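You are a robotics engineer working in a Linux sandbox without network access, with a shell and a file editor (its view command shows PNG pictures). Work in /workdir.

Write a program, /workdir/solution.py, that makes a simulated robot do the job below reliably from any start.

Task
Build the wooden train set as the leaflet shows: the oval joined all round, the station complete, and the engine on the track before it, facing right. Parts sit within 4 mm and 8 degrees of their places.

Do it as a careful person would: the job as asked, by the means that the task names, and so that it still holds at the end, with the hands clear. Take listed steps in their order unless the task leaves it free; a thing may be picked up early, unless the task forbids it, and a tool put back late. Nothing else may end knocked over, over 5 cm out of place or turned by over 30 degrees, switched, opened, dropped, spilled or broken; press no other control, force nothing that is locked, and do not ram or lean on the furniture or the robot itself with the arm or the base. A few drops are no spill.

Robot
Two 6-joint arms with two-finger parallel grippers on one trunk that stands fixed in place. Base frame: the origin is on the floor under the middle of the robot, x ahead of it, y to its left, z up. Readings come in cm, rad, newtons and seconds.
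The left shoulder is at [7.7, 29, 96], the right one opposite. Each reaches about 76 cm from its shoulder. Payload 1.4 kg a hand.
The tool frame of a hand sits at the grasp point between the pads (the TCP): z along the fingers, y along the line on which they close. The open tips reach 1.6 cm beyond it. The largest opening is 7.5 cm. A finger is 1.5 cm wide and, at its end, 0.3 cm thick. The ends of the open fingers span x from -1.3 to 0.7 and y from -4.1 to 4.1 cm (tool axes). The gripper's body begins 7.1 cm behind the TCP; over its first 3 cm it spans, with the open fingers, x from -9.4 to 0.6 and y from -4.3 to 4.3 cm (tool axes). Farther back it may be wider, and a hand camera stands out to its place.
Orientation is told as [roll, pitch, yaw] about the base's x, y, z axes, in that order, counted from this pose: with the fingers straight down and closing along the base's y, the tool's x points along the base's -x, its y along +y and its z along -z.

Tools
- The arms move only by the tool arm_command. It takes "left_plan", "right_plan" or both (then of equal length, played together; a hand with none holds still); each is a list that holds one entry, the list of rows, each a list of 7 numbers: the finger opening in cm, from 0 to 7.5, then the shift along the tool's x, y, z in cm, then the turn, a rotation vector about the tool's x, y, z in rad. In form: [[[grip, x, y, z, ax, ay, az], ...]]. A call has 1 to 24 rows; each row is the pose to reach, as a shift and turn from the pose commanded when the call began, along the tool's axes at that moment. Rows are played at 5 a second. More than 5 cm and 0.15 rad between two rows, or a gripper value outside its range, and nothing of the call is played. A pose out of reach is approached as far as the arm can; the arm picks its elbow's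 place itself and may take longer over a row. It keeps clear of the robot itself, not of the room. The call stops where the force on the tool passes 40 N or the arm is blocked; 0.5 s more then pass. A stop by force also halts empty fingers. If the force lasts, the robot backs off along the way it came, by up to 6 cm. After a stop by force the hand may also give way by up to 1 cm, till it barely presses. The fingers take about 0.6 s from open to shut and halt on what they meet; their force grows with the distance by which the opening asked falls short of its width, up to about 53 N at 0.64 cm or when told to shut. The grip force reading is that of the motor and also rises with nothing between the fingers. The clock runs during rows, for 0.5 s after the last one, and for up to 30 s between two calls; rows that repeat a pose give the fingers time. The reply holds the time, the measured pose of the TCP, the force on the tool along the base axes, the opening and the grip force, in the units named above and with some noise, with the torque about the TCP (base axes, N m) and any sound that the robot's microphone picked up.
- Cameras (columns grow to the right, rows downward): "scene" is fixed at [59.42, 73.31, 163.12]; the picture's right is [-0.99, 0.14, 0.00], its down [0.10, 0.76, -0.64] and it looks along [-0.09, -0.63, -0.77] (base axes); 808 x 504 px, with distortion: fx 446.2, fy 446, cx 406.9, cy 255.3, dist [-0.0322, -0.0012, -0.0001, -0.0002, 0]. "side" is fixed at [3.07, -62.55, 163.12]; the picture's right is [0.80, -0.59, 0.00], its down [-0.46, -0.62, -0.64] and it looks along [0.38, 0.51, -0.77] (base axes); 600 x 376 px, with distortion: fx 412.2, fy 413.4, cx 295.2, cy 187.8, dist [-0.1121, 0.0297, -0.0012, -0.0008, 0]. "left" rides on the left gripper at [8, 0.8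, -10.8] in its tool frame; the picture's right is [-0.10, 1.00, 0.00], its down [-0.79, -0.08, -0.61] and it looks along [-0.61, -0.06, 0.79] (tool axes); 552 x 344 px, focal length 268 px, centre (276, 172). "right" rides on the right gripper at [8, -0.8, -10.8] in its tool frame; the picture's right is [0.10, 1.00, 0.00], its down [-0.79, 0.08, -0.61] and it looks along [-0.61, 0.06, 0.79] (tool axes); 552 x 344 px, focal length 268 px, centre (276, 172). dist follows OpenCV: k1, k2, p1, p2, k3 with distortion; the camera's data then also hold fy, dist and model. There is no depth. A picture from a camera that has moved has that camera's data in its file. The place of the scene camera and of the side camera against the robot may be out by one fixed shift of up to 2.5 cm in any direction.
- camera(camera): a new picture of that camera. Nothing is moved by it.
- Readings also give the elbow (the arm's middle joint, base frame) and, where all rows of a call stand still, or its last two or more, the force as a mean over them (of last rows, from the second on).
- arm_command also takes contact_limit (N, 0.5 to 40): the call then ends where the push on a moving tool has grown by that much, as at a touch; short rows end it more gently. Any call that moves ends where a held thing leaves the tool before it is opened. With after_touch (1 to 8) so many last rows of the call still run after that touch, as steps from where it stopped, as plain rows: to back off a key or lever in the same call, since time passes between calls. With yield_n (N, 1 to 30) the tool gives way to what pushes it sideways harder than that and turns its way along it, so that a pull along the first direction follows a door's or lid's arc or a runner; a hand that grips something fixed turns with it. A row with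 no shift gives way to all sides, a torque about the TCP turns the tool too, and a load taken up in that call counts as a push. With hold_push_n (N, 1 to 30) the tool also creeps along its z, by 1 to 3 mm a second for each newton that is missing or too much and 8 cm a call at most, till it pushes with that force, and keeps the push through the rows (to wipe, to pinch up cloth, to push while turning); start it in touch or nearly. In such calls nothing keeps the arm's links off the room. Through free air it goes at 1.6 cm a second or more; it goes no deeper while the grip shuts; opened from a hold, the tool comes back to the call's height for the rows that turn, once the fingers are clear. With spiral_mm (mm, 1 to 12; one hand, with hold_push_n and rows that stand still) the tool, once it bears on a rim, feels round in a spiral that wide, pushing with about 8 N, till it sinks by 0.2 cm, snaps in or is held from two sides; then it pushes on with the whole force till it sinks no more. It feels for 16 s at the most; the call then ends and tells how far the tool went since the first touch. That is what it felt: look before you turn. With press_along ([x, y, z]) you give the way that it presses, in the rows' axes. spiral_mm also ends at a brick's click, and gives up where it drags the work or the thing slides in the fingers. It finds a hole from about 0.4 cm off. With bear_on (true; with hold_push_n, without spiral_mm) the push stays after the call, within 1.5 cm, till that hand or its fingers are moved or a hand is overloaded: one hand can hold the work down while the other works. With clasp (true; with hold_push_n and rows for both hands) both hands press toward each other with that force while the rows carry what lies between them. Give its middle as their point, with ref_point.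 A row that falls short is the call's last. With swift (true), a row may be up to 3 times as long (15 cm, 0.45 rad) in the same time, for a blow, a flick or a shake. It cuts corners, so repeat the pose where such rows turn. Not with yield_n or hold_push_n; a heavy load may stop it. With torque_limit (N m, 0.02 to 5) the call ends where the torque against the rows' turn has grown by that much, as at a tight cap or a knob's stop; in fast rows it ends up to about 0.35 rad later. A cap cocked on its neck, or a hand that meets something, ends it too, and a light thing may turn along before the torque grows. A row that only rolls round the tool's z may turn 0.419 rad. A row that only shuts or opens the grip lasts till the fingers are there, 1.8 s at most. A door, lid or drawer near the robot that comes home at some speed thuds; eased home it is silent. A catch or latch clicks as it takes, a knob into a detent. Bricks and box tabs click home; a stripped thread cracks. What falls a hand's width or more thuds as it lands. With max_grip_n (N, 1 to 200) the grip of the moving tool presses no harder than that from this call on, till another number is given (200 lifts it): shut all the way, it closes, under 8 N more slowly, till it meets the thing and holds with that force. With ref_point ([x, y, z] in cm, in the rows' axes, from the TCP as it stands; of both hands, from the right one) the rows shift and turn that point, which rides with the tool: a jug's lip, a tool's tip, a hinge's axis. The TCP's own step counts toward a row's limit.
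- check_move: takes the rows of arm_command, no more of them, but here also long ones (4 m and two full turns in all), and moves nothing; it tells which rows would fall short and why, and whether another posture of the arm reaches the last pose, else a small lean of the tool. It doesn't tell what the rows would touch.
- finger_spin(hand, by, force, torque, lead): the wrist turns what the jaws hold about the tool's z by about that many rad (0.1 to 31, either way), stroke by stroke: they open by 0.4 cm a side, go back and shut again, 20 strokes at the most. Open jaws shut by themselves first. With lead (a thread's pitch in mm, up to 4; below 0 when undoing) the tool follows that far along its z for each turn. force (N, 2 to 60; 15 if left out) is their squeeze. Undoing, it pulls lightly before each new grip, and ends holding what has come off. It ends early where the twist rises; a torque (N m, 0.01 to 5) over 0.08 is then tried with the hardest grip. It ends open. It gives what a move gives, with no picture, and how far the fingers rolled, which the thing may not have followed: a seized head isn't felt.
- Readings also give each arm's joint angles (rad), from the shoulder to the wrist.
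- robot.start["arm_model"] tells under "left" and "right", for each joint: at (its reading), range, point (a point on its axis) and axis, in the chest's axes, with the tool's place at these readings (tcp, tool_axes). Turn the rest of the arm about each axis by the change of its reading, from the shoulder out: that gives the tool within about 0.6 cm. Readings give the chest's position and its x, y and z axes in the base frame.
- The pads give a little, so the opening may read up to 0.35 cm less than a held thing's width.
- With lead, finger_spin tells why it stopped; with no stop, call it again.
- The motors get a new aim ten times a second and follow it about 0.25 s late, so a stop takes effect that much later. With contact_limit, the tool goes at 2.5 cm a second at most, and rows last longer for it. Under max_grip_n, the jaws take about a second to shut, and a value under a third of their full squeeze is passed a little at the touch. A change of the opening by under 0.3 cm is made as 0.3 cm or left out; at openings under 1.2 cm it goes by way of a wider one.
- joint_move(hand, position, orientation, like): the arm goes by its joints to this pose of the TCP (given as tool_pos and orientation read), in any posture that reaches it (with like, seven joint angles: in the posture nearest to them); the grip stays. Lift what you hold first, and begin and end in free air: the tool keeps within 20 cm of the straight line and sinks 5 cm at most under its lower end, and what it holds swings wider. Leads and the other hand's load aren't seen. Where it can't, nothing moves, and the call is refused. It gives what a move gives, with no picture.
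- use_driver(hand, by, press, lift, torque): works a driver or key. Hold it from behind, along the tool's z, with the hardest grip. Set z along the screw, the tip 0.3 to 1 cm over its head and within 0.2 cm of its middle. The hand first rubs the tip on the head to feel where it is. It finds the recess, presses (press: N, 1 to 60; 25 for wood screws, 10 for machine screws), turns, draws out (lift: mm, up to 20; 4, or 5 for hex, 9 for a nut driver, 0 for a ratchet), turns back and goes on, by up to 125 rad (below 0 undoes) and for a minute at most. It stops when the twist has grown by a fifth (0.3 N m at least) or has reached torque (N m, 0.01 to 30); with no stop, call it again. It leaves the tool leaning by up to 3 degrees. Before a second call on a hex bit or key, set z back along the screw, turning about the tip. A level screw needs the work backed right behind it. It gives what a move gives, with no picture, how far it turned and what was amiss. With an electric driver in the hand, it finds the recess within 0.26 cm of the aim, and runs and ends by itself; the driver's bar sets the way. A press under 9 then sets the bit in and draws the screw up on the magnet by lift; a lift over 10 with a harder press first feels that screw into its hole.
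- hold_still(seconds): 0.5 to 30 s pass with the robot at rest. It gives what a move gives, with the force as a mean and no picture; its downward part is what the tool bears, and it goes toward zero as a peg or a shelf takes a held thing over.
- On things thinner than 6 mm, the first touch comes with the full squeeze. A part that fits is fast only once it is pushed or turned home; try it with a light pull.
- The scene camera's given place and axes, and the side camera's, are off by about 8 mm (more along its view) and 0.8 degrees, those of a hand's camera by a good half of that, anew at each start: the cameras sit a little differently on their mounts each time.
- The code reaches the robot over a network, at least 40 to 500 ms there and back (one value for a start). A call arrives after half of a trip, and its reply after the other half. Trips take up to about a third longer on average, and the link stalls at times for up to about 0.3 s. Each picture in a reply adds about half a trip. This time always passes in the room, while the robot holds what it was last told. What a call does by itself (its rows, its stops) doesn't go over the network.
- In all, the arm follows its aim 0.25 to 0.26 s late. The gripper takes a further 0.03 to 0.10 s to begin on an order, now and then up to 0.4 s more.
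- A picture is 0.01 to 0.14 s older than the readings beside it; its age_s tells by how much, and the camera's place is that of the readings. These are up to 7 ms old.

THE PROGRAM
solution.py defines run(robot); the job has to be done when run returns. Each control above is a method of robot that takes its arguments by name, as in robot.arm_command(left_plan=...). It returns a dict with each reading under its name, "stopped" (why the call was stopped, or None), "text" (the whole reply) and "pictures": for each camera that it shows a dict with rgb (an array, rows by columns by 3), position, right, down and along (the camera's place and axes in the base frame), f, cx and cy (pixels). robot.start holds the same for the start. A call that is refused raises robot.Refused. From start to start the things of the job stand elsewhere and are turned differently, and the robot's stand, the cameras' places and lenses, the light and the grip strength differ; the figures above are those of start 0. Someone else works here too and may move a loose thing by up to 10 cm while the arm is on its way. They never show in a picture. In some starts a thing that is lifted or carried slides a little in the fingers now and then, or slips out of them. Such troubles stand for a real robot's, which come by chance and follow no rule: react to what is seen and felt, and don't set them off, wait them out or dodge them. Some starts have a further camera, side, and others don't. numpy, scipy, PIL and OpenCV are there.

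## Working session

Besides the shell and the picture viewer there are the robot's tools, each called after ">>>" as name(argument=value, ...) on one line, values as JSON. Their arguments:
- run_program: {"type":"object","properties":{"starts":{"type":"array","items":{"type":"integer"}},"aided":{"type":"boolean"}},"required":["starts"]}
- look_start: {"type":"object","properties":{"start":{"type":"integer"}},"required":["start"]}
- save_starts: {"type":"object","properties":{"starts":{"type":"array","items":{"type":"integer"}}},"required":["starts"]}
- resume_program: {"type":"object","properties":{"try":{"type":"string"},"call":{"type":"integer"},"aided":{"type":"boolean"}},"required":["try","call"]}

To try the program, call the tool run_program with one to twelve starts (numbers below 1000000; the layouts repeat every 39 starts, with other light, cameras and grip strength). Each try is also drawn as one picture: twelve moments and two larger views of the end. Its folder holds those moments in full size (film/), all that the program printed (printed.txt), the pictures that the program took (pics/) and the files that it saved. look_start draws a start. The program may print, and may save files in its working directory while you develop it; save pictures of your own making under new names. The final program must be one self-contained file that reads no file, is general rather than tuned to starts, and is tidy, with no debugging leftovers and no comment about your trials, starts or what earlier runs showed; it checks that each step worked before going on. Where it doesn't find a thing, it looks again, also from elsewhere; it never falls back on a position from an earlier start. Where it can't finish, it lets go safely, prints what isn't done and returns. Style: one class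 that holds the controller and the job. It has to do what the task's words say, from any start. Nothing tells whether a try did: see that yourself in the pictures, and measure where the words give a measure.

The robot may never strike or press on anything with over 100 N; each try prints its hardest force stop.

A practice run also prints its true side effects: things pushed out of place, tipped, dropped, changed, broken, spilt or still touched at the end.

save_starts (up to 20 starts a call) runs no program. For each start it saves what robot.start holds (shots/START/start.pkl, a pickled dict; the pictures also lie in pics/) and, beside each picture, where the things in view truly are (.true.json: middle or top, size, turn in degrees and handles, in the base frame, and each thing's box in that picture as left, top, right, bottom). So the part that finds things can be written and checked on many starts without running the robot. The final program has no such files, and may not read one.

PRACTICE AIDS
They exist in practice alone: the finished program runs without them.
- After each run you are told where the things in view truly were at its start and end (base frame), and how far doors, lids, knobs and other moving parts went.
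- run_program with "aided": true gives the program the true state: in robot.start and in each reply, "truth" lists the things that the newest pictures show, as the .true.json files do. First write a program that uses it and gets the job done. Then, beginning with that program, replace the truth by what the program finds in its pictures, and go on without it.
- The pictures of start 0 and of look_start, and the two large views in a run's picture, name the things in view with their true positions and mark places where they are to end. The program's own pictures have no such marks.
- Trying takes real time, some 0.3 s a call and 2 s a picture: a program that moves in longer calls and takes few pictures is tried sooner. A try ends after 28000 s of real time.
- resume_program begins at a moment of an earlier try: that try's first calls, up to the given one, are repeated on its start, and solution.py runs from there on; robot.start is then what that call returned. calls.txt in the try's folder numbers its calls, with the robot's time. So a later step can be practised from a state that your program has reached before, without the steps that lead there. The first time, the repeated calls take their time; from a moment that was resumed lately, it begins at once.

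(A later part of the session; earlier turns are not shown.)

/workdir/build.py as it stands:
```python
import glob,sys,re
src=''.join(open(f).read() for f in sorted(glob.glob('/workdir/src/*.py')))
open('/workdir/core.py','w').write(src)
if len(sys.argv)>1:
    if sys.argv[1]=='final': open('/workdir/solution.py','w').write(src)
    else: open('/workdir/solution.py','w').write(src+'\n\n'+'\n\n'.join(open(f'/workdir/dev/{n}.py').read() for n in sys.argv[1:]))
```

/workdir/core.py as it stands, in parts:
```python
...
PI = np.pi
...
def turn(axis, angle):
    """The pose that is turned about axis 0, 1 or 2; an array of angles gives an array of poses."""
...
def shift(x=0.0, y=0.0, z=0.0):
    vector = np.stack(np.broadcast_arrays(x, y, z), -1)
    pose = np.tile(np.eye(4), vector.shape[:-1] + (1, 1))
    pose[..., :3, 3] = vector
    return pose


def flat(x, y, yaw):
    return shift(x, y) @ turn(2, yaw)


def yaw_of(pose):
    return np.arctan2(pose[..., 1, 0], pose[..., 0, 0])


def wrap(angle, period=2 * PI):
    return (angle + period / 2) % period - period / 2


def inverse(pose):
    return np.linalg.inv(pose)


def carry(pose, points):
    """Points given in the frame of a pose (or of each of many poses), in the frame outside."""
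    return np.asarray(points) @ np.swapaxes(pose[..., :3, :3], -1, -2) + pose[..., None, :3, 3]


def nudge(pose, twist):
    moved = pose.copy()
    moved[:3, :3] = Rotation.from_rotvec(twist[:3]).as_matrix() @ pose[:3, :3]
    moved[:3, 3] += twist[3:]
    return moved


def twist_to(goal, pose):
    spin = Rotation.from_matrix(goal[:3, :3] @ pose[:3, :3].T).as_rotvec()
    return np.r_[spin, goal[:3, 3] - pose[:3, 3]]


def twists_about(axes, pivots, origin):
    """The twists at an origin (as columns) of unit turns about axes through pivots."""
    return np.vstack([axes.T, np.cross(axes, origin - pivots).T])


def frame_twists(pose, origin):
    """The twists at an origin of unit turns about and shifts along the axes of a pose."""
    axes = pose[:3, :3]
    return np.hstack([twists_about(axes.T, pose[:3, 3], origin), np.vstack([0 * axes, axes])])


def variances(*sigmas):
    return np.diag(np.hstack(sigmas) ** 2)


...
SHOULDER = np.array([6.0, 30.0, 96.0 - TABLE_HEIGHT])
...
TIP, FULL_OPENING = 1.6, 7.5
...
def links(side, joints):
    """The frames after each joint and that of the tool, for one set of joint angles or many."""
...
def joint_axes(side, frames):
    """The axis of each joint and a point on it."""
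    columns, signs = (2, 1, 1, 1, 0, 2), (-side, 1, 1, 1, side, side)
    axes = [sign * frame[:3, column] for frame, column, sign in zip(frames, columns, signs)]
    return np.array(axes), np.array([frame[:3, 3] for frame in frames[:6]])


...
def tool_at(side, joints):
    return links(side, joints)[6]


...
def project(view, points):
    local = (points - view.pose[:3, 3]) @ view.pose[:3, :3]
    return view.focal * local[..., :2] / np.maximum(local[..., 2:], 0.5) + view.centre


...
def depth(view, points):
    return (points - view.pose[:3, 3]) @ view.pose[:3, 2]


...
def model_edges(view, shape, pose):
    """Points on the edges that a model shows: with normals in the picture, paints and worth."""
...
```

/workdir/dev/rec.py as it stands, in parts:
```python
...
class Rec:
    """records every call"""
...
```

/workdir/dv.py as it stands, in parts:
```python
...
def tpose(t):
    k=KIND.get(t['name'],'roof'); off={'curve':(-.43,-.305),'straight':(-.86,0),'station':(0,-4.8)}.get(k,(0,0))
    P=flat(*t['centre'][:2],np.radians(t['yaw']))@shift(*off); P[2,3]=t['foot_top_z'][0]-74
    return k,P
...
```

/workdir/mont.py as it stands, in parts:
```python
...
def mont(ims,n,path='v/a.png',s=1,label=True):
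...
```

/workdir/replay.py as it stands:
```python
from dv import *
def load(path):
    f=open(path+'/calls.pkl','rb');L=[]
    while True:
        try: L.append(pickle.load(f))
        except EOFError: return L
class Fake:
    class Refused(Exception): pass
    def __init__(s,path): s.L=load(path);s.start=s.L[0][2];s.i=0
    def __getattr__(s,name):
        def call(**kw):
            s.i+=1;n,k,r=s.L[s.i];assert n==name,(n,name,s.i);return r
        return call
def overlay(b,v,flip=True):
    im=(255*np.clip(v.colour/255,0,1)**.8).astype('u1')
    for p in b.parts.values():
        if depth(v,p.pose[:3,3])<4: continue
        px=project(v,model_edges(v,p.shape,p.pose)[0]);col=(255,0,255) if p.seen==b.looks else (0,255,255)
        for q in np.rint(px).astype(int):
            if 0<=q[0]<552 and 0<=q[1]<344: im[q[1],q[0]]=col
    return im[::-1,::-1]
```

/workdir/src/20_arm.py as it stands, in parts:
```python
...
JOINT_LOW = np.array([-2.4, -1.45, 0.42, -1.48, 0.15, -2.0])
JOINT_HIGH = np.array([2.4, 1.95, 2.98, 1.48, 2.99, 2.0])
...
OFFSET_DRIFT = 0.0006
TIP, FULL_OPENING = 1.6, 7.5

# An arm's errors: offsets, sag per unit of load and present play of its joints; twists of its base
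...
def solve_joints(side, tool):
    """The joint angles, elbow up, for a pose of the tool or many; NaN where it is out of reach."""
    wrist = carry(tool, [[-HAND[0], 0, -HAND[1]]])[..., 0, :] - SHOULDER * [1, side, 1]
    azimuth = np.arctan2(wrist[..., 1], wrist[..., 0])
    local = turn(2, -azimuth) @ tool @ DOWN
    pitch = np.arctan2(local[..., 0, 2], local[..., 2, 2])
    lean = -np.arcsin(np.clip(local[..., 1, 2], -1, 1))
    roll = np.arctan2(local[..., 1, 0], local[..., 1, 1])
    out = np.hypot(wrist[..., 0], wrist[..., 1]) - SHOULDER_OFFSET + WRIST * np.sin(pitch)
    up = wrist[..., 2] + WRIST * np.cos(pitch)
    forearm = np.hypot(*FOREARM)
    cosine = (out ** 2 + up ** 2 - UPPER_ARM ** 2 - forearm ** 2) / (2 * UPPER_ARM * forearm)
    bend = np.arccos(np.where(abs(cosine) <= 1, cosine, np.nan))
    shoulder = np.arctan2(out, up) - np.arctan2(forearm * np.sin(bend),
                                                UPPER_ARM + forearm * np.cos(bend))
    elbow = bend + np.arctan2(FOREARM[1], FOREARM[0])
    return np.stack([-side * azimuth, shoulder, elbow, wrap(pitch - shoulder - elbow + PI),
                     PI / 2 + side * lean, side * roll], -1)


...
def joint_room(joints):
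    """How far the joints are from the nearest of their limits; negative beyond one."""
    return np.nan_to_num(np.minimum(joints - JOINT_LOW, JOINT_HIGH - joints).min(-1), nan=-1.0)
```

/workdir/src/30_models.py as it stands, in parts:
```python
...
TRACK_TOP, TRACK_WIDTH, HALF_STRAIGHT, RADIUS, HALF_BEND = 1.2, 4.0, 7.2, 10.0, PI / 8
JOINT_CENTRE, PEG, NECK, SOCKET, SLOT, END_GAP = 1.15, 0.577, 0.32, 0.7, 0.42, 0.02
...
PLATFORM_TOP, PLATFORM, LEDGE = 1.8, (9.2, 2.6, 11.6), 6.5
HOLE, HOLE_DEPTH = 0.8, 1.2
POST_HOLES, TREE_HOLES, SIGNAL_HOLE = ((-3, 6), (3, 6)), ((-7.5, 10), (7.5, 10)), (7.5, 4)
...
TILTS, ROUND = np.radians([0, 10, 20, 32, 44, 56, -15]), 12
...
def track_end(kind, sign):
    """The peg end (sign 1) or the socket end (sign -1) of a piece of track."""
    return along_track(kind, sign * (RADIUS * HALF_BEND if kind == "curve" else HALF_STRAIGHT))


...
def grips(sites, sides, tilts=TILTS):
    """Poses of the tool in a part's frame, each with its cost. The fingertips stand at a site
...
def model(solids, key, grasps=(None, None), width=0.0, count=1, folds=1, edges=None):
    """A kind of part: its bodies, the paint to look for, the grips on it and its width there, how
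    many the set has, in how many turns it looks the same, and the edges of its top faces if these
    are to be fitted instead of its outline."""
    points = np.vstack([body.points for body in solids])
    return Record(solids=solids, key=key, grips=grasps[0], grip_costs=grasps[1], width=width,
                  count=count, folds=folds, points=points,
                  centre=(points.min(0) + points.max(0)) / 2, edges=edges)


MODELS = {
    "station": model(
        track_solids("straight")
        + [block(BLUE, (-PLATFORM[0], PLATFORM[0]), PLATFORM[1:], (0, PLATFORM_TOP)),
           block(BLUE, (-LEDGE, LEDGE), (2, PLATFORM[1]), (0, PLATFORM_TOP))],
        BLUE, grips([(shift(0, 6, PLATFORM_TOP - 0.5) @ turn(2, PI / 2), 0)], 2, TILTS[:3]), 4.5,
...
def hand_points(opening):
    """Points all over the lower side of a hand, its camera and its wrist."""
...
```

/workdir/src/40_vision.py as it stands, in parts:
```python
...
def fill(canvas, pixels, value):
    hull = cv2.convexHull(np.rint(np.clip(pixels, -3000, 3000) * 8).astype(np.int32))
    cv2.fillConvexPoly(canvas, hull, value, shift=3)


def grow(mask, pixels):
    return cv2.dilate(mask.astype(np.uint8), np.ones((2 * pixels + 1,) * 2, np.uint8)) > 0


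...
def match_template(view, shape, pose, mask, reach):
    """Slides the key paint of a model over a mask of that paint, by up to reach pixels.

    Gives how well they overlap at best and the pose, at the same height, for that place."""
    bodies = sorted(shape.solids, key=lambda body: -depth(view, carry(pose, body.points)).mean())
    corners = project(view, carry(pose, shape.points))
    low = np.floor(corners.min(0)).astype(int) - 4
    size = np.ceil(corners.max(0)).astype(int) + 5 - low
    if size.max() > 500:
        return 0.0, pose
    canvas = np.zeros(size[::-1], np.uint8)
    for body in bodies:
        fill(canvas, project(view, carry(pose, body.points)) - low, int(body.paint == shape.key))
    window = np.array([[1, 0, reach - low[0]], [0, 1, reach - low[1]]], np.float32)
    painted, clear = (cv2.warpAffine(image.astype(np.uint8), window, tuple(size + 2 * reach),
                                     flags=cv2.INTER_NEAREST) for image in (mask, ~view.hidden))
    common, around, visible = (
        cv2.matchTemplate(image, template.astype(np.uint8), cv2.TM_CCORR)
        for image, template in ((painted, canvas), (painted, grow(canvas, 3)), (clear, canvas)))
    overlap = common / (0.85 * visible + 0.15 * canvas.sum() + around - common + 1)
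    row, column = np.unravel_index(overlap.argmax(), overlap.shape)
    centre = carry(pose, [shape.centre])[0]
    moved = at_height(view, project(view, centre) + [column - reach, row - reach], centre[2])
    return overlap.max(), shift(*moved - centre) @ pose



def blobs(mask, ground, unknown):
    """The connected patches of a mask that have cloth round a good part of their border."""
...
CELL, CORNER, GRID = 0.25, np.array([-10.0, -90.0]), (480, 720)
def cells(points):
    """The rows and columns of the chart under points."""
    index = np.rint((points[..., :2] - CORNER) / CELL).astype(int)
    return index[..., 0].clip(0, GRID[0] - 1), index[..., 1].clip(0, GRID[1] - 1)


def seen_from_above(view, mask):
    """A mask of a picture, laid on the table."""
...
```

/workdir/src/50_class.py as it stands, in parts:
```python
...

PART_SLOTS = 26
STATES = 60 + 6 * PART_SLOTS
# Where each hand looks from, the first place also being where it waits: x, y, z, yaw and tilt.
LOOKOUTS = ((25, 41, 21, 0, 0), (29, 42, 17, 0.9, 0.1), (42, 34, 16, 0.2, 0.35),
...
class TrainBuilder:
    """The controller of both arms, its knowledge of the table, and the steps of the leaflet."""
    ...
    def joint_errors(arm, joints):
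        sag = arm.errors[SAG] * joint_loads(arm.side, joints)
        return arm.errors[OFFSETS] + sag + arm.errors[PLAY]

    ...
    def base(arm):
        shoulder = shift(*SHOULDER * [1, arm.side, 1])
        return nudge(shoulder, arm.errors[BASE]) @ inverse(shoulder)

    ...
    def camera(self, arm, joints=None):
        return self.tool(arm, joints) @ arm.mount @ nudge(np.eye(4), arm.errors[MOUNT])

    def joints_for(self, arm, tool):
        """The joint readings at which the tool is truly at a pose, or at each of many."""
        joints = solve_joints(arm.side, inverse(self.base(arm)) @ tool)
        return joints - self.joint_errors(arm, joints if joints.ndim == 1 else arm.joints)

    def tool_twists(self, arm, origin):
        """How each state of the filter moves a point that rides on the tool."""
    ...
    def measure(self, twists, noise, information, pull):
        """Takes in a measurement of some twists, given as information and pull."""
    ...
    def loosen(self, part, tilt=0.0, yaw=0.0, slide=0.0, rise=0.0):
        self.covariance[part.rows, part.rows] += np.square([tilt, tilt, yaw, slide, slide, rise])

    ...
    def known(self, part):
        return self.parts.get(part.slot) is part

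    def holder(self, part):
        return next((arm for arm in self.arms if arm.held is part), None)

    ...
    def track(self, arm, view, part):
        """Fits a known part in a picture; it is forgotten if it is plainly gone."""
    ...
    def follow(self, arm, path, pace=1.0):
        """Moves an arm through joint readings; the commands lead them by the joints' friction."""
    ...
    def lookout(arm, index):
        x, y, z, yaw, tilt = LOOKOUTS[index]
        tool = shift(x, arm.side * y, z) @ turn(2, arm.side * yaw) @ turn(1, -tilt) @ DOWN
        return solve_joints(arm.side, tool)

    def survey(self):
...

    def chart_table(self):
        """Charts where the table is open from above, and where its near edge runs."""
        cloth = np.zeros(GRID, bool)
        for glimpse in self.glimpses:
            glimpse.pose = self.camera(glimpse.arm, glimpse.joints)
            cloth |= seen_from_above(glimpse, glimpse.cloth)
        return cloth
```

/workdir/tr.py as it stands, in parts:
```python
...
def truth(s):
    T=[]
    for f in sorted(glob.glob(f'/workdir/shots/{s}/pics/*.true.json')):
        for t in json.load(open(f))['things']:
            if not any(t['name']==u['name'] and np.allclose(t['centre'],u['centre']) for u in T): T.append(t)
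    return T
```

View /workdir/v/b.png

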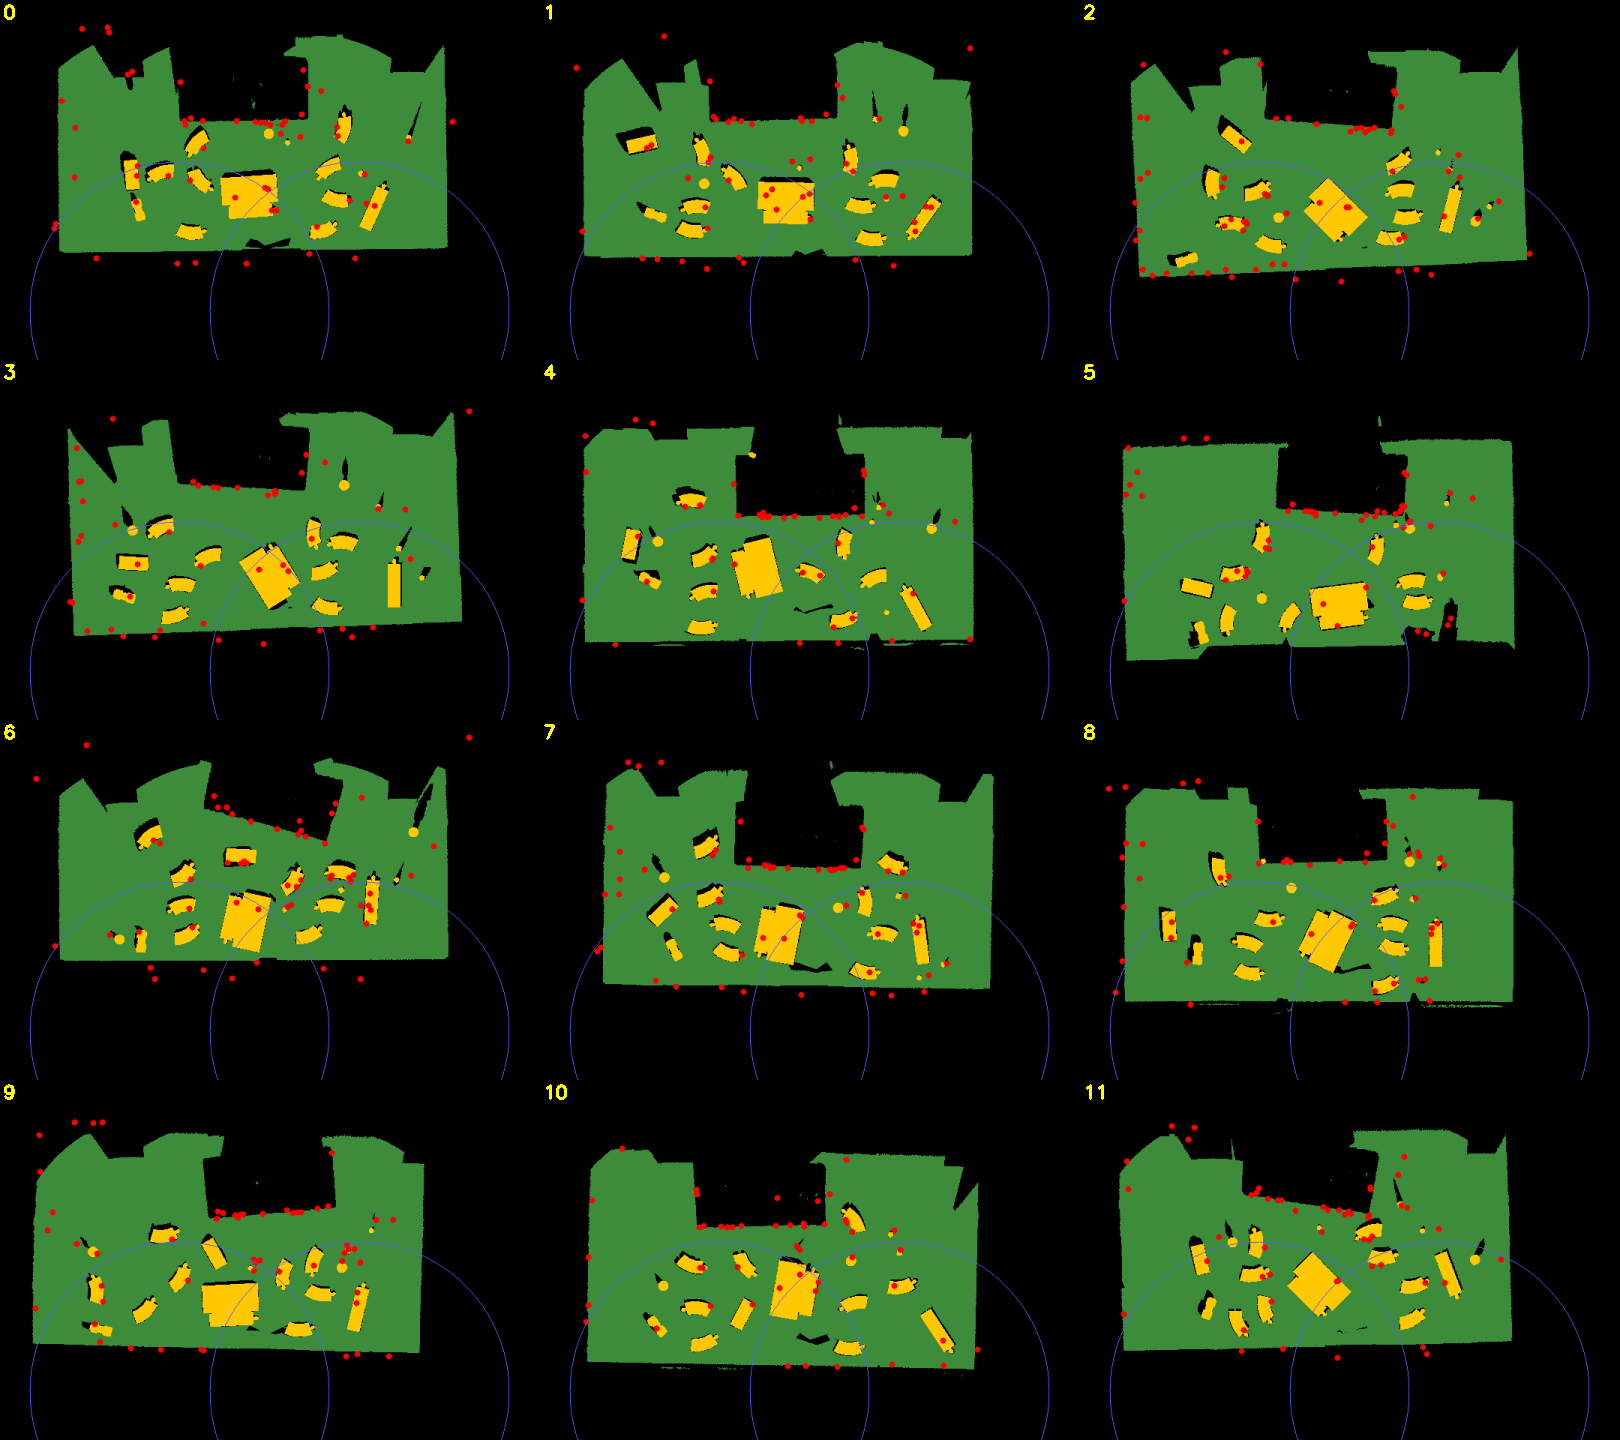

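View /workdir/v/a.png

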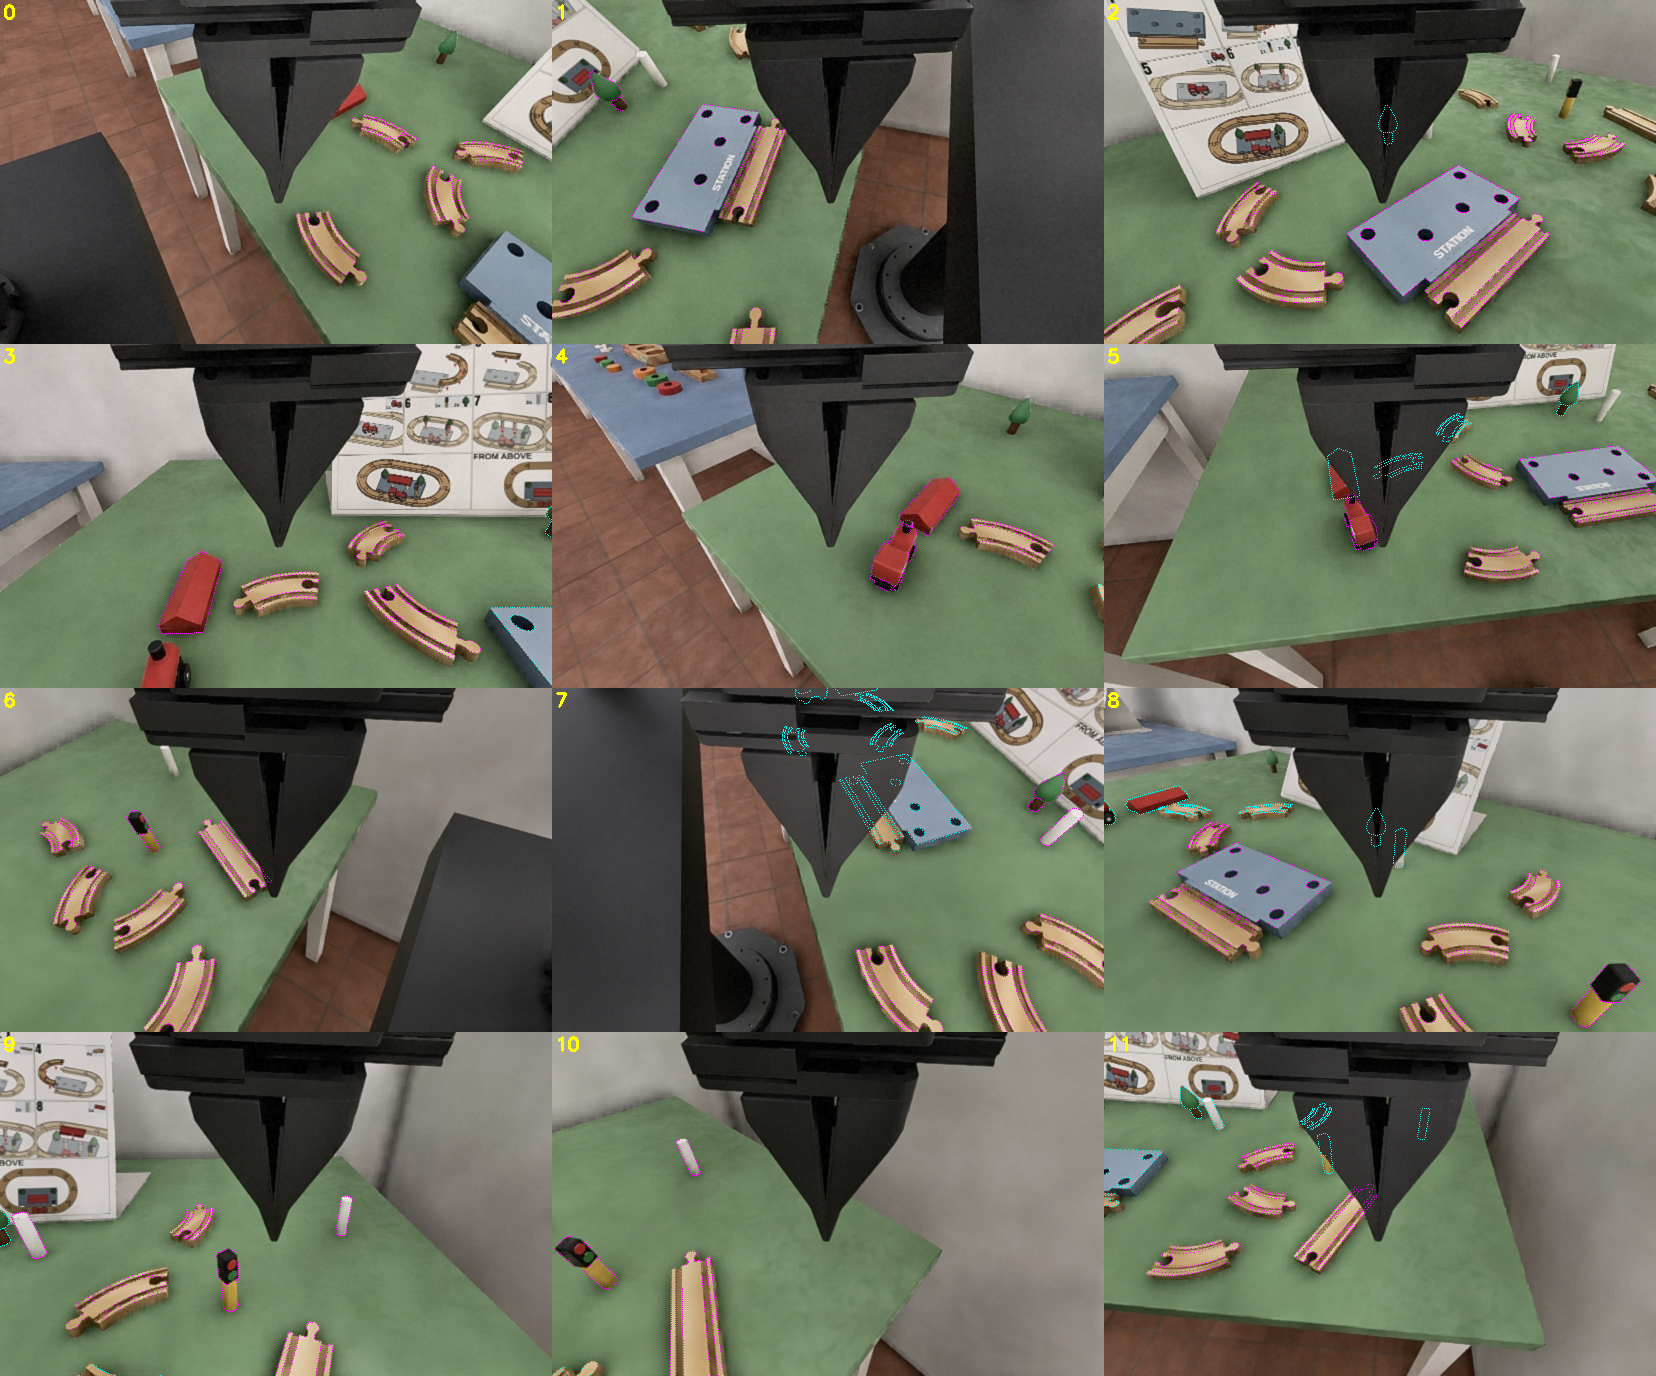

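```bash
cd /workdir && python3 - <<'EOF'
import re
p='src/20_arm.py';s=open(p).read()
s=s.replace('''    """The joint angles, elbow up, for a pose of the tool or many; NaN where it is out of reach."""''','''    """The joint angles, elbow up, for a pose of the tool or many. Out of reach, the arm stretches
    toward it, with the elbow just beyond its limit."""''')
s=s.replace("bend = np.arccos(np.where(abs(cosine) <= 1, cosine, np.nan))","bend = np.arccos(np.clip(cosine, -1, 0.985))")
s=s.replace("return np.nan_to_num(np.minimum(joints - JOINT_LOW, JOINT_HIGH - joints).min(-1), nan=-1.0)","return np.minimum(joints - JOINT_LOW, JOINT_HIGH - joints).min(-1)")
open(p,'w').write(s)

p='src/30_models.py';s=open(p).read()
s=s.replace('''    points = np.vstack([body.points for body in solids])
    return Record(solids=solids, key=key, grips=grasps[0], grip_costs=grasps[1], width=width,
                  count=count, folds=folds, points=points,
                  centre=(points.min(0) + points.max(0)) / 2, edges=edges)''','''    points = np.vstack([body.points for body in solids])
    low, high = points.min(0), points.max(0)
    grid = [np.linspace(low[i], high[i], int((high - low)[i] / 1.3) + 2) for i in (0, 1)]
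    return Record(solids=solids, key=key, grips=grasps[0], grip_costs=grasps[1], width=width,
                  count=count, folds=folds, edges=edges, points=points, centre=(low + high) / 2,
                  sole=np.array(list(product(*grid, [0.0]))))''')
open(p,'w').write(s)

p='src/40_vision.py';s=open(p).read()
s=s.replace('''    return overlap.max(), shift(*moved - centre) @ pose



''','''    return overlap.max(), shift(*moved - centre) @ pose


''')
s+='''

def relief(placed):
    """A chart of the heights of some shapes, each given with its pose."""
    bodies = [carry(pose, body.points) for shape, pose in placed for body in shape.solids]
    chart = np.zeros(GRID, np.float32)
    for points in sorted(bodies, key=lambda points: points[:, 2].max()):
        fill(chart, ((points[:, :2] - CORNER) / CELL)[:, ::-1], points[:, 2].max())
    return chart


def widen(chart, margin):
    size = 2 * round(margin / CELL) + 1
    return cv2.dilate(chart, cv2.getStructuringElement(cv2.MORPH_ELLIPSE, (size, size)))


def clearance(chart, poses, points):
    """How far some points in the frame of a pose, or of each of many, stay above a chart."""
    points = carry(poses, points)
    return (points[..., 2] - chart[cells(points)]).min(-1)
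'''
open(p,'w').write(s)

p='src/50_class.py';s=open(p).read()
i=s.index('    def chart_table(self):')
s=s[:i]+'''    def chart_table(self):
        """Charts the open table top, the frame of its near edge, and what stands round it."""
        cloth = relief((part.shape, part.pose) for part in self.parts.values()) > 0
        for glimpse in self.glimpses:
            glimpse.pose = self.camera(glimpse.arm, glimpse.joints)
            cloth |= seen_from_above(glimpse, glimpse.cloth)
        cloth = grow(~grow(~cloth, 3), 3)
        self.top = ~grow(~grow(cloth, 24), 24)
        places = np.stack(np.indices(GRID), -1) * CELL + CORNER
        yaws = np.radians(np.arange(-35, 35, 0.5))
        frames = turn(2, yaws)[:, :2, :2]
        bounds = np.percentile(places[::4, ::4][self.top[::4, ::4]] @ frames, (1, 99), axis=1)
        best = ((bounds[1] - bounds[0]) @ [1, 0.5]).argmin()
        ahead, aside = np.moveaxis(places @ frames[best], -1, 0)
        near, right, left = bounds[0, best, 0], bounds[0, best, 1], bounds[1, best, 1]
        self.edge = flat(near / np.cos(yaws[best]), 0, yaws[best])
        walls = ~self.top & (ahead > near + 25) & (aside > right + 3) & (aside < left - 3)
        self.walls = np.select([walls | (aside < right - 7), places[..., 0] < SHELF[0]],
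                               [40, SHELF[1]], 0).astype(np.float32)
'''
open(p,'w').write(s)
s=open('src/20_arm.py').read()
s=s.replace("TIP, FULL_OPENING = 1.6, 7.5","TIP, FULL_OPENING = 1.6, 7.5\nSHELF = (12.5, 19.0)")
open('src/20_arm.py','w').write(s)
EOF
python3 build.py
cat > t12.py <<'EOF'
# which parts have no feasible grip at their true start poses (table only)
from dv import *
for s in range(39):
    out=[]
    for t in truth(s):
        k,P=tpose(t);m=MODELS[k];best=-1
        tools=P@m.grips;ok=carry(tools,hand_points(m.width+1.4))[...,2].min(-1)>0
        n=0
        for side in (1,-1):
            r=np.minimum(joint_room(solve_joints(side,tools)),joint_room(solve_joints(side,shift(z=3)@tools)))
            n+=((r>.06)&ok).sum()
        if n<3:
            d=P[:2,3]-[6,30*np.sign(P[1,3])]
            out.append('%s n=%d (%.0f,%.0f) r=%.0f off=%.0f'%(k,n,*P[:2,3],np.hypot(*d),np.degrees(wrap(yaw_of(P)-np.arctan2(d[1],d[0]),PI))))
    if out: print(s,out)
for k,m in MODELS.items(): print(k,carry(m.grips,hand_points(m.width+1.4))[...,2].min(-1)[:7].round(2))
EOF
python3 t12.py
```

```text
0 ['tree n=0 (80,45) r=76 off=-72']
1 ['signal n=1 (71,-23) r=66 off=50']
4 ['curve n=0 (63,39) r=58 off=78']
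6 ['curve n=0 (72,39) r=66 off=-61']
7 ['curve n=2 (66,36) r=61 off=-60']
11 ['curve n=2 (59,-8) r=57 off=83', 'signal n=2 (68,-18) r=63 off=74']
13 ['curve n=0 (77,-12) r=73 off=-68']
16 ['curve n=2 (74,-33) r=68 off=23', 'tree n=2 (73,-41) r=68 off=-74']
20 ['curve n=2 (61,1) r=62 off=-73', 'curve n=0 (61,41) r=56 off=-84']
22 ['curve n=0 (66,-13) r=63 off=71', 'post n=2 (74,-15) r=69 off=10']
26 ['curve n=0 (66,23) r=61 off=-88']
27 ['curve n=0 (64,48) r=61 off=79']
33 ['curve n=0 (64,38) r=58 off=-89']
34 ['signal n=1 (72,-27) r=67 off=68']
station [1.3  1.27 1.24 1.3  1.27 1.24]
curve [ 0.2   0.17  0.14  0.11  0.08 -1.43  0.22]
straight [ 0.2   0.17  0.14  0.11  0.08 -1.43  0.22]
engine [2.9  2.87 2.84 2.81 2.78 1.27 2.92]
roof [ 0.2   0.17  0.14  0.11  0.08 -1.43  0.22]
signal [4.8  4.77 4.74 4.71 4.68 3.17 4.82]
post [4.   3.97 3.94 3.91 3.88 2.37 4.02]
tree [2.5  2.47 2.44 2.41 2.38 0.87 2.52]
```

```bash
cd /workdir && cat > src/45_leaflet.py <<'EOF'


# ------------------------------------------------------------------------------------ the leaflet

JOINT_SLACK, POST_TOP = 0.05, PLATFORM_TOP - HOLE_DEPTH + 6.0


def leaflet():
    """The steps after the station. Each has a kind of part, its pose in the station's frame, the
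    height over that pose at which it enters its seat, and the step whose peg it takes."""
    steps, end = [], track_end("straight", 1)
    for kind in ["curve"] * 4 + ["straight"] + ["curve"] * 4:
        pose = end @ shift(JOINT_SLACK) @ inverse(track_end(kind, -1))
        steps.append(Record(kind=kind, pose=pose, entry=TRACK_TOP, after=len(steps) - 1))
        end = pose @ track_end(kind, 1)
    steps.append(Record(kind="engine", pose=shift(z=TRACK_TOP - GROOVE), entry=GROOVE, after=None))
    holes = (SIGNAL_HOLE,) + TREE_HOLES + POST_HOLES
    for kind, hole in zip(("signal", "tree", "tree", "post", "post"), holes):
        steps.append(Record(kind=kind, pose=shift(*hole, PLATFORM_TOP - HOLE_DEPTH),
                            entry=HOLE_DEPTH, after=None))
    return steps + [Record(kind="roof", pose=shift(0, POST_HOLES[0][1], POST_TOP - ROOF_SOCKET),
                           entry=ROOF_SOCKET, after=None)]


STEPS = leaflet()


def alike(shape, pose):
    """The poses in which a part looks the same as in a given one."""
    return pose @ turn(2, 2 * PI * np.arange(shape.folds) / shape.folds)


def joint_centre(kind, sign):
    """The middle of the peg (sign 1) or the socket (sign -1) of a piece of track."""
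    return track_end(kind, sign) @ shift(JOINT_CENTRE)
EOF
sed -i 's/^HOLE, HOLE_DEPTH = 0.8, 1.2/HOLE, HOLE_DEPTH, GROOVE, ROOF_SOCKET = 0.8, 1.2, 0.3, 0.8/' src/30_models.py
cat > src/60_work.py <<'EOF'

    # ------------------------------------------------------------------------- room to move in

    def standing(self, *ignored):
        """A chart of the heights of the parts that are not in a hand, but for some."""
        return relief((part.shape, part.pose) for part in self.parts.values()
                      if not self.holder(part) and all(part is not other for other in ignored))

    def obstacles(self, *ignored):
        """Charts of what a hand has to keep off by growing margins, and the price of failing."""
        parts = self.standing(*ignored)
        return [(np.maximum(widen(parts, margin), widen(self.walls, margin + 0.5)), price)
                for margin, price in ((0.25, np.inf), (0.75, 1.5), (1.5, 0.4))]

    def grip_costs(self, arm, shape, poses, charts, usable=True):
        """For each pose of a part and each grip on it, how awkward that is; infinite if it fails."""
        tools = poses[:, None] @ shape.grips
        costs = np.where(usable, shape.grip_costs, np.inf) + np.zeros(tools.shape[:2])
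        for height in (0, HOVER):
            able = np.isfinite(costs)
            room = joint_room(self.joints_for(arm, shift(z=height) @ tools[able]))
            costs[able] += np.where(room > 0.05, 0.06 / np.maximum(room, 0.05), np.inf)
        able = np.isfinite(costs)
        points = carry(tools[able], hand_points(shape.width + FINGER_GAP))
        for chart, price in charts:
            costs[able] += np.where((points[..., 2] < chart[cells(points)]).any(-1), price, 0)
        return costs

    def plan(self, part, goals):
        """The easiest way to take a part straight to one of some poses."""
        charts, best = self.obstacles(part), Record(cost=np.inf)
        for arm in self.arms:
            take = self.grip_costs(arm, part.shape, part.pose[None], charts)
            costs = take + self.grip_costs(arm, part.shape, goals, charts, np.isfinite(take))
            goal, grip = np.unravel_index(costs.argmin(), costs.shape)
            if costs[goal, grip] < best.cost:
                best = Record(cost=costs[goal, grip], arm=arm, part=part, goal=goal,
                              grip=part.shape.grips[grip])
        return best

    def reachable(self, arm, tools):
        """Joint readings for poses of the tool, or as near to them as the arm gets."""
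        return np.clip(self.joints_for(arm, tools), JOINT_LOW + 0.02, JOINT_HIGH - 0.02)

    def straight_path(self, arm, start, goal):
        twist = twist_to(goal, start)
        count = int(max(np.linalg.norm(twist[3:]) / 2, np.linalg.norm(twist[:3]) / 0.15)) + 1
        return list(self.reachable(arm, np.array(
            [nudge(start, share * twist) for share in np.arange(1, count + 1) / count])))

    def glide(self, arm, tool, pace=1.0):
        self.follow(arm, self.straight_path(arm, self.tool(arm), tool), pace)

    def travel(self, arm, goal):
        """Takes a hand up, over whatever is in the way and down to a pose. A load stays low."""
        for other in self.arms:
            if other is not arm:
                self.park(other)
        start, points = self.tool(arm), hand_points(arm.width)
        if arm.held:
            points = np.vstack([points, carry(inverse(start) @ arm.held.pose, arm.held.shape.sole)])
        chart = widen(np.maximum(self.standing() + 1.5, self.walls), 2.0)
        best = Record(cost=np.inf)
        for level, inward in product((3.5, 5.5, 10, 12.5, 16)[0 if arm.held else 2:], (0, 7, 14)):
            ends = [shift(z=max(0, level - carry(tool, points)[:, 2].min())) @ tool
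                    for tool in (start, goal)]
            pulls = [SHOULDER[:2] * [1, arm.side] - tool[:2, 3] for tool in ends]
            near = [shift(*pull * min(inward / np.linalg.norm(pull), 1 - 28 / max(
                28, np.linalg.norm(pull)))) @ tool for pull, tool in zip(pulls, ends)]
            way = self.reachable(arm, np.array([ends[0], *near, ends[1]]))
            joints = np.vstack([np.linspace(*pair, 16) for pair in zip(way, way[1:])])
            tools = self.base(arm) @ tool_at(arm.side, joints + self.joint_errors(arm, arm.joints))
            cost = (clearance(chart, tools, points) < 0).sum() + 0.02 * (level + inward)
            if cost < best.cost:
                best = Record(cost=cost, ends=ends, way=way)
        self.follow(arm, self.straight_path(arm, start, best.ends[0]) + list(best.way[1:])
                    + self.straight_path(arm, best.ends[1], goal))

    def park(self, arm):
        home = self.lookout(arm, 0)
        if abs(arm.joints - home).max() > 0.1:
            self.travel(arm, self.tool(arm, home))

    # ------------------------------------------------------------------------ taking and setting

    def sight(self, arm, *parts):
        """Looks, and fails unless the picture shows these parts."""
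        self.look(arm)
        for part in parts:
            if part.seen < self.looks:
                raise RuntimeError(f"the {part.kind} is not where it was expected")

    def steer(self, arm, pose, goal, pace=1.0):
        """Makes the small move that takes a pose riding on the tool to a goal. The wrist does
        what it can of it, being finer than the shoulder. Gives how far off the pose was sideways."""
        gap = twist_to(goal, pose)
        frames = links(arm.side, arm.joints + self.joint_errors(arm, arm.joints))
        twists = twists_about(*joint_axes(arm.side, frames), pose[:3, 3])
        weights = 1 / np.array([0.02, 0.02, 0.005, 0.02, 0.02, 0.02])
        for first in (1, 0):
            change = np.zeros(6)
            change[first:] = np.linalg.lstsq(weights[:, None] * twists[:, first:], weights * gap,
                                             rcond=None)[0]
            if np.linalg.norm(weights * (twists @ change - gap)) < 1.2:
                break
        self.follow(arm, [arm.joints + change], pace)

    def pick(self, arm, part, grip):
        """Takes a part with a grip, looking on the way down, and lifts it a little."""
        shape, planned = part.shape, part.pose.copy()
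        arm.opening = shape.width + FINGER_GAP
        top = carry(part.pose, shape.points)[:, 2].max()
        tips = carry(part.pose @ grip, [[0, 0, TIP]])[0, 2]
        self.travel(arm, shift(z=max(SAFE_LEVEL, top + 3) - tips) @ part.pose @ grip)
        self.look(arm)
        if not self.known(part) or np.linalg.norm(twist_to(part.pose, planned)[3:]) > 2.5:
            raise RuntimeError(f"the {part.kind} is not where it was expected")
        self.glide(arm, shift(z=top + 0.8 - tips) @ part.pose @ grip)
        self.sight(arm, part)
        for height in (top + 0.3 - tips, 0.0):
            goal = shift(z=height) @ part.pose @ grip
            self.glide(arm, goal)
            for _ in range(2):
                if np.linalg.norm(twist_to(goal, self.tool(arm))[3:]) > 0.15:
                    self.steer(arm, self.tool(arm), goal)
        self.grip(arm, 0.0)
        if abs(arm.width - shape.width + 0.15) > 0.5:
            raise RuntimeError(f"the fingers did not close on the {part.kind} as they should")
        self.clamp(arm, part, grip)
        self.look(arm)
        self.glide(arm, shift(z=2.5) @ self.tool(arm), 0.6)
        self.sight(arm, part)

    def clamp(self, arm, part, grip):
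        """Takes in that the fingers have centred a part and turned it square to them."""
        tool = self.tool(arm)
        self.loosen(part, 0.02, 0.15, 0.3, 0.02)
        closing = tool[:3, 1]
        select = block_diag(tool[:3, [0, 2]].T, closing)
        own = frame_twists(shift(*part.pose[:3, 3]), tool[:3, 3]) @ np.eye(STATES)[part.rows]
        gap = select @ twist_to(tool, part.pose @ grip)
        information = np.linalg.inv(variances(0.015, 0.025, 0.06))
        self.measure(select @ (own - self.tool_twists(arm, tool[:3, 3])), 0, information,
                     information @ gap)
        arm.held, part.resting = part, False

    def release(self, arm):
        """Opens the fingers a little and takes them up off the part."""
        part, arm.held = arm.held, None
        self.grip(arm, min(arm.width + 1.1, FULL_OPENING))
        self.loosen(part, 0.02, 0.02, 0.08, 0.15)
        top = carry(part.pose, part.shape.points)[:, 2].max()
        tips = carry(self.tool(arm), [[0, 0, TIP]])[0, 2]
        self.glide(arm, shift(z=top + 1.5 - tips) @ self.tool(arm), 0.6)
        self.look(arm)

    def set_down(self, arm, pose):
        """Stands the held part on the table."""
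        part = arm.held
        for height in (2.0, 0.5, -0.1):
            tool = shift(z=height) @ pose @ inverse(part.pose) @ self.tool(arm)
            if height > 1:
                self.travel(arm, tool)
                self.sight(arm, part)
            else:
                self.glide(arm, tool, 0.5)
        self.release(arm)

    def insert(self, arm, seat, entry):
        """Steers the held part into its seat, whose pose a function gives as now known."""
        part = arm.held

        def aim(height):
            return shift(z=height) @ seat()

        def miss():
            ends = [(-3, 0, 0), (3, 0, 0)] if part.shape.folds < ROUND else [(0, 0, 0)]
            return np.linalg.norm((carry(seat(), ends) - carry(part.pose, ends))[:, :2], axis=1).max()

        self.travel(arm, aim(entry + 2.0) @ inverse(part.pose) @ self.tool(arm))
        self.sight(arm, part)
        for _ in range(6):
            self.glide(arm, aim(entry + 0.9) @ inverse(part.pose) @ self.tool(arm))
            self.sight(arm, part)
            for _ in range(4):
                self.steer(arm, part.pose, aim(entry + 0.3))
                self.sight(arm, part)
                self.note("hover", arm, part, seat())
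                if miss() < 0.07:
                    break
            self.steer(arm, part.pose, aim(max(entry - 0.6, -0.1)), 0.3)
            self.note("down", arm, part, seat())
            self.steer(arm, part.pose, aim(-0.15), 0.3)
            self.sight(arm, part)
            self.note("home", arm, part, seat())
            if part.pose[2, 3] - seat()[2, 3] < 0.45 * entry:
                return self.release(arm)
        raise RuntimeError(f"the {part.kind} does not go into its seat")

    def note(self, *what):
        pass
EOF
python3 - <<'EOF'
p='/workdir/src/50_class.py';s=open(p).read()
s=s.replace("PART_SLOTS = 26\n","PART_SLOTS = 26\nHOVER, SAFE_LEVEL, FINGER_GAP = 3.0, 8.0, 1.4\n")
open(p,'w').write(s)
EOF
cat > dev/log.py <<'EOF'
import traceback
np.set_printoptions(precision=2,suppress=True,linewidth=170)
class Dev(TrainBuilder):
    def note(s,tag,arm,part,goal):
        g=twist_to(part.pose,goal)
        print(f'  [{s.robot.n}] {tag} {part.kind} d={(g[3:]*10).round(1)}mm rot={np.degrees(g[:3]).round(1)} q={part.quality:.2f} lead={((arm.aim-arm.joints)*1000).round()}')
    def say(s,*a): print(f'[{s.robot.n} t={s.robot.t:.0f}]',*a)
    def look(s,arm):
        v=super().look(arm)
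        im=(255*np.clip(v.colour/255,0,1)**.8).astype('u1');im=cv2.resize(im,None,fx=2,fy=2,interpolation=cv2.INTER_CUBIC)
        for p in s.parts.values():
            if depth(v,p.pose[:3,3])<4: continue
            px=project(v,model_edges(v,p.shape,p.pose)[0])*2+.5;col=(255,0,255) if p.seen==s.looks else (0,255,255)
            for q in np.rint(px).astype(int):
                if 0<=q[0]<1103 and 0<=q[1]<687: im[q[1]:q[1]+2,q[0]:q[0]+2]=col
        cv2.imwrite(f'L{s.robot.n:04d}.jpg',im[::-1,::-1,::-1],[cv2.IMWRITE_JPEG_QUALITY,85])
        return v
    def save(s):
        d={k:v for k,v in s.__dict__.items() if k!='robot' and not callable(v)}
        open(f'S{s.robot.n:04d}.pkl','wb').write(zlib.compress(pickle.dumps(d),1))
    def load(s,path):
        s.__dict__.update(pickle.loads(zlib.decompress(open(path,'rb').read())))
        for p in s.parts.values(): p.shape=MODELS[p.kind]
        s.robot.n=int(path[-8:-4])
EOF
cat > dev/e1.py <<'EOF'
def run(robot):
    b=Dev(Rec(robot));b.survey();b.chart_table();b.save()
    b.say('edge',b.edge[:2,3],np.degrees(yaw_of(b.edge)))
    st=next(p for p in b.parts.values() if p.kind=='station')
    prev=st
    try:
        for step in STEPS[:4]:
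            def seat():
                ideal=st.pose@step.pose
                peg=prev.pose@joint_centre(prev.kind,1)@shift(JOINT_SLACK)
                return shift(*(peg-ideal@joint_centre(step.kind,-1))[:2,3])@ideal
            plans=[b.plan(p,seat()[None]) for p in b.parts.values() if p.kind=='curve' and not getattr(p,'done',0)]
            pl=min(plans,key=lambda p:p.cost);b.say('plan',pl.cost,pl.arm.name,pl.part.pose[:2,3])
            b.pick(pl.arm,pl.part,pl.grip);b.say('picked',pl.arm.width);b.note('inhand',pl.arm,pl.part,b.tool(pl.arm)@inverse(pl.grip))
            b.insert(pl.arm,seat,step.entry);b.note('after',pl.arm,pl.part,seat());pl.part.done=1;prev=pl.part;b.save()
    except Exception: traceback.print_exc(file=sys.stdout)
EOF
python3 build.py rec log e1 && python3 -c "import solution" && cat > t13.py <<'EOF'
from replay import *
maps=[]
for s in eval(sys.argv[1]):
    b=TrainBuilder(Fake(f'runs/009_start{s}'));b.survey();b.chart_table()
    print(s,b.edge[:2,3],np.degrees(yaw_of(b.edge)))
    im=np.zeros(GRID+(3,),'u1');im[b.top]=(60,140,60);im[b.walls>0]=(200,0,0);im[b.standing()>0]=(255,200,0)
    for st in STEPS[:9]: im[relief([(MODELS[st.kind],b.edge@flat(4,0,-PI/2)@st.pose)])>0,2]=255
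    maps.append(im[::-1,::-1])
mont(maps,3,'v/b.png',s=.6)
EOF
python3 t13.py "(0,1,2,5,6,9)"
```

```text
0 [27.214  0.   ] 1.5000000000000002
1 [25.193  0.   ] 1.0
2 [21.05  0.  ] 2.5
5 [14.61  0.  ] 1.5000000000000002
6 [30.292  0.   ] 1.0
9 [21.  0.] 0.0
```

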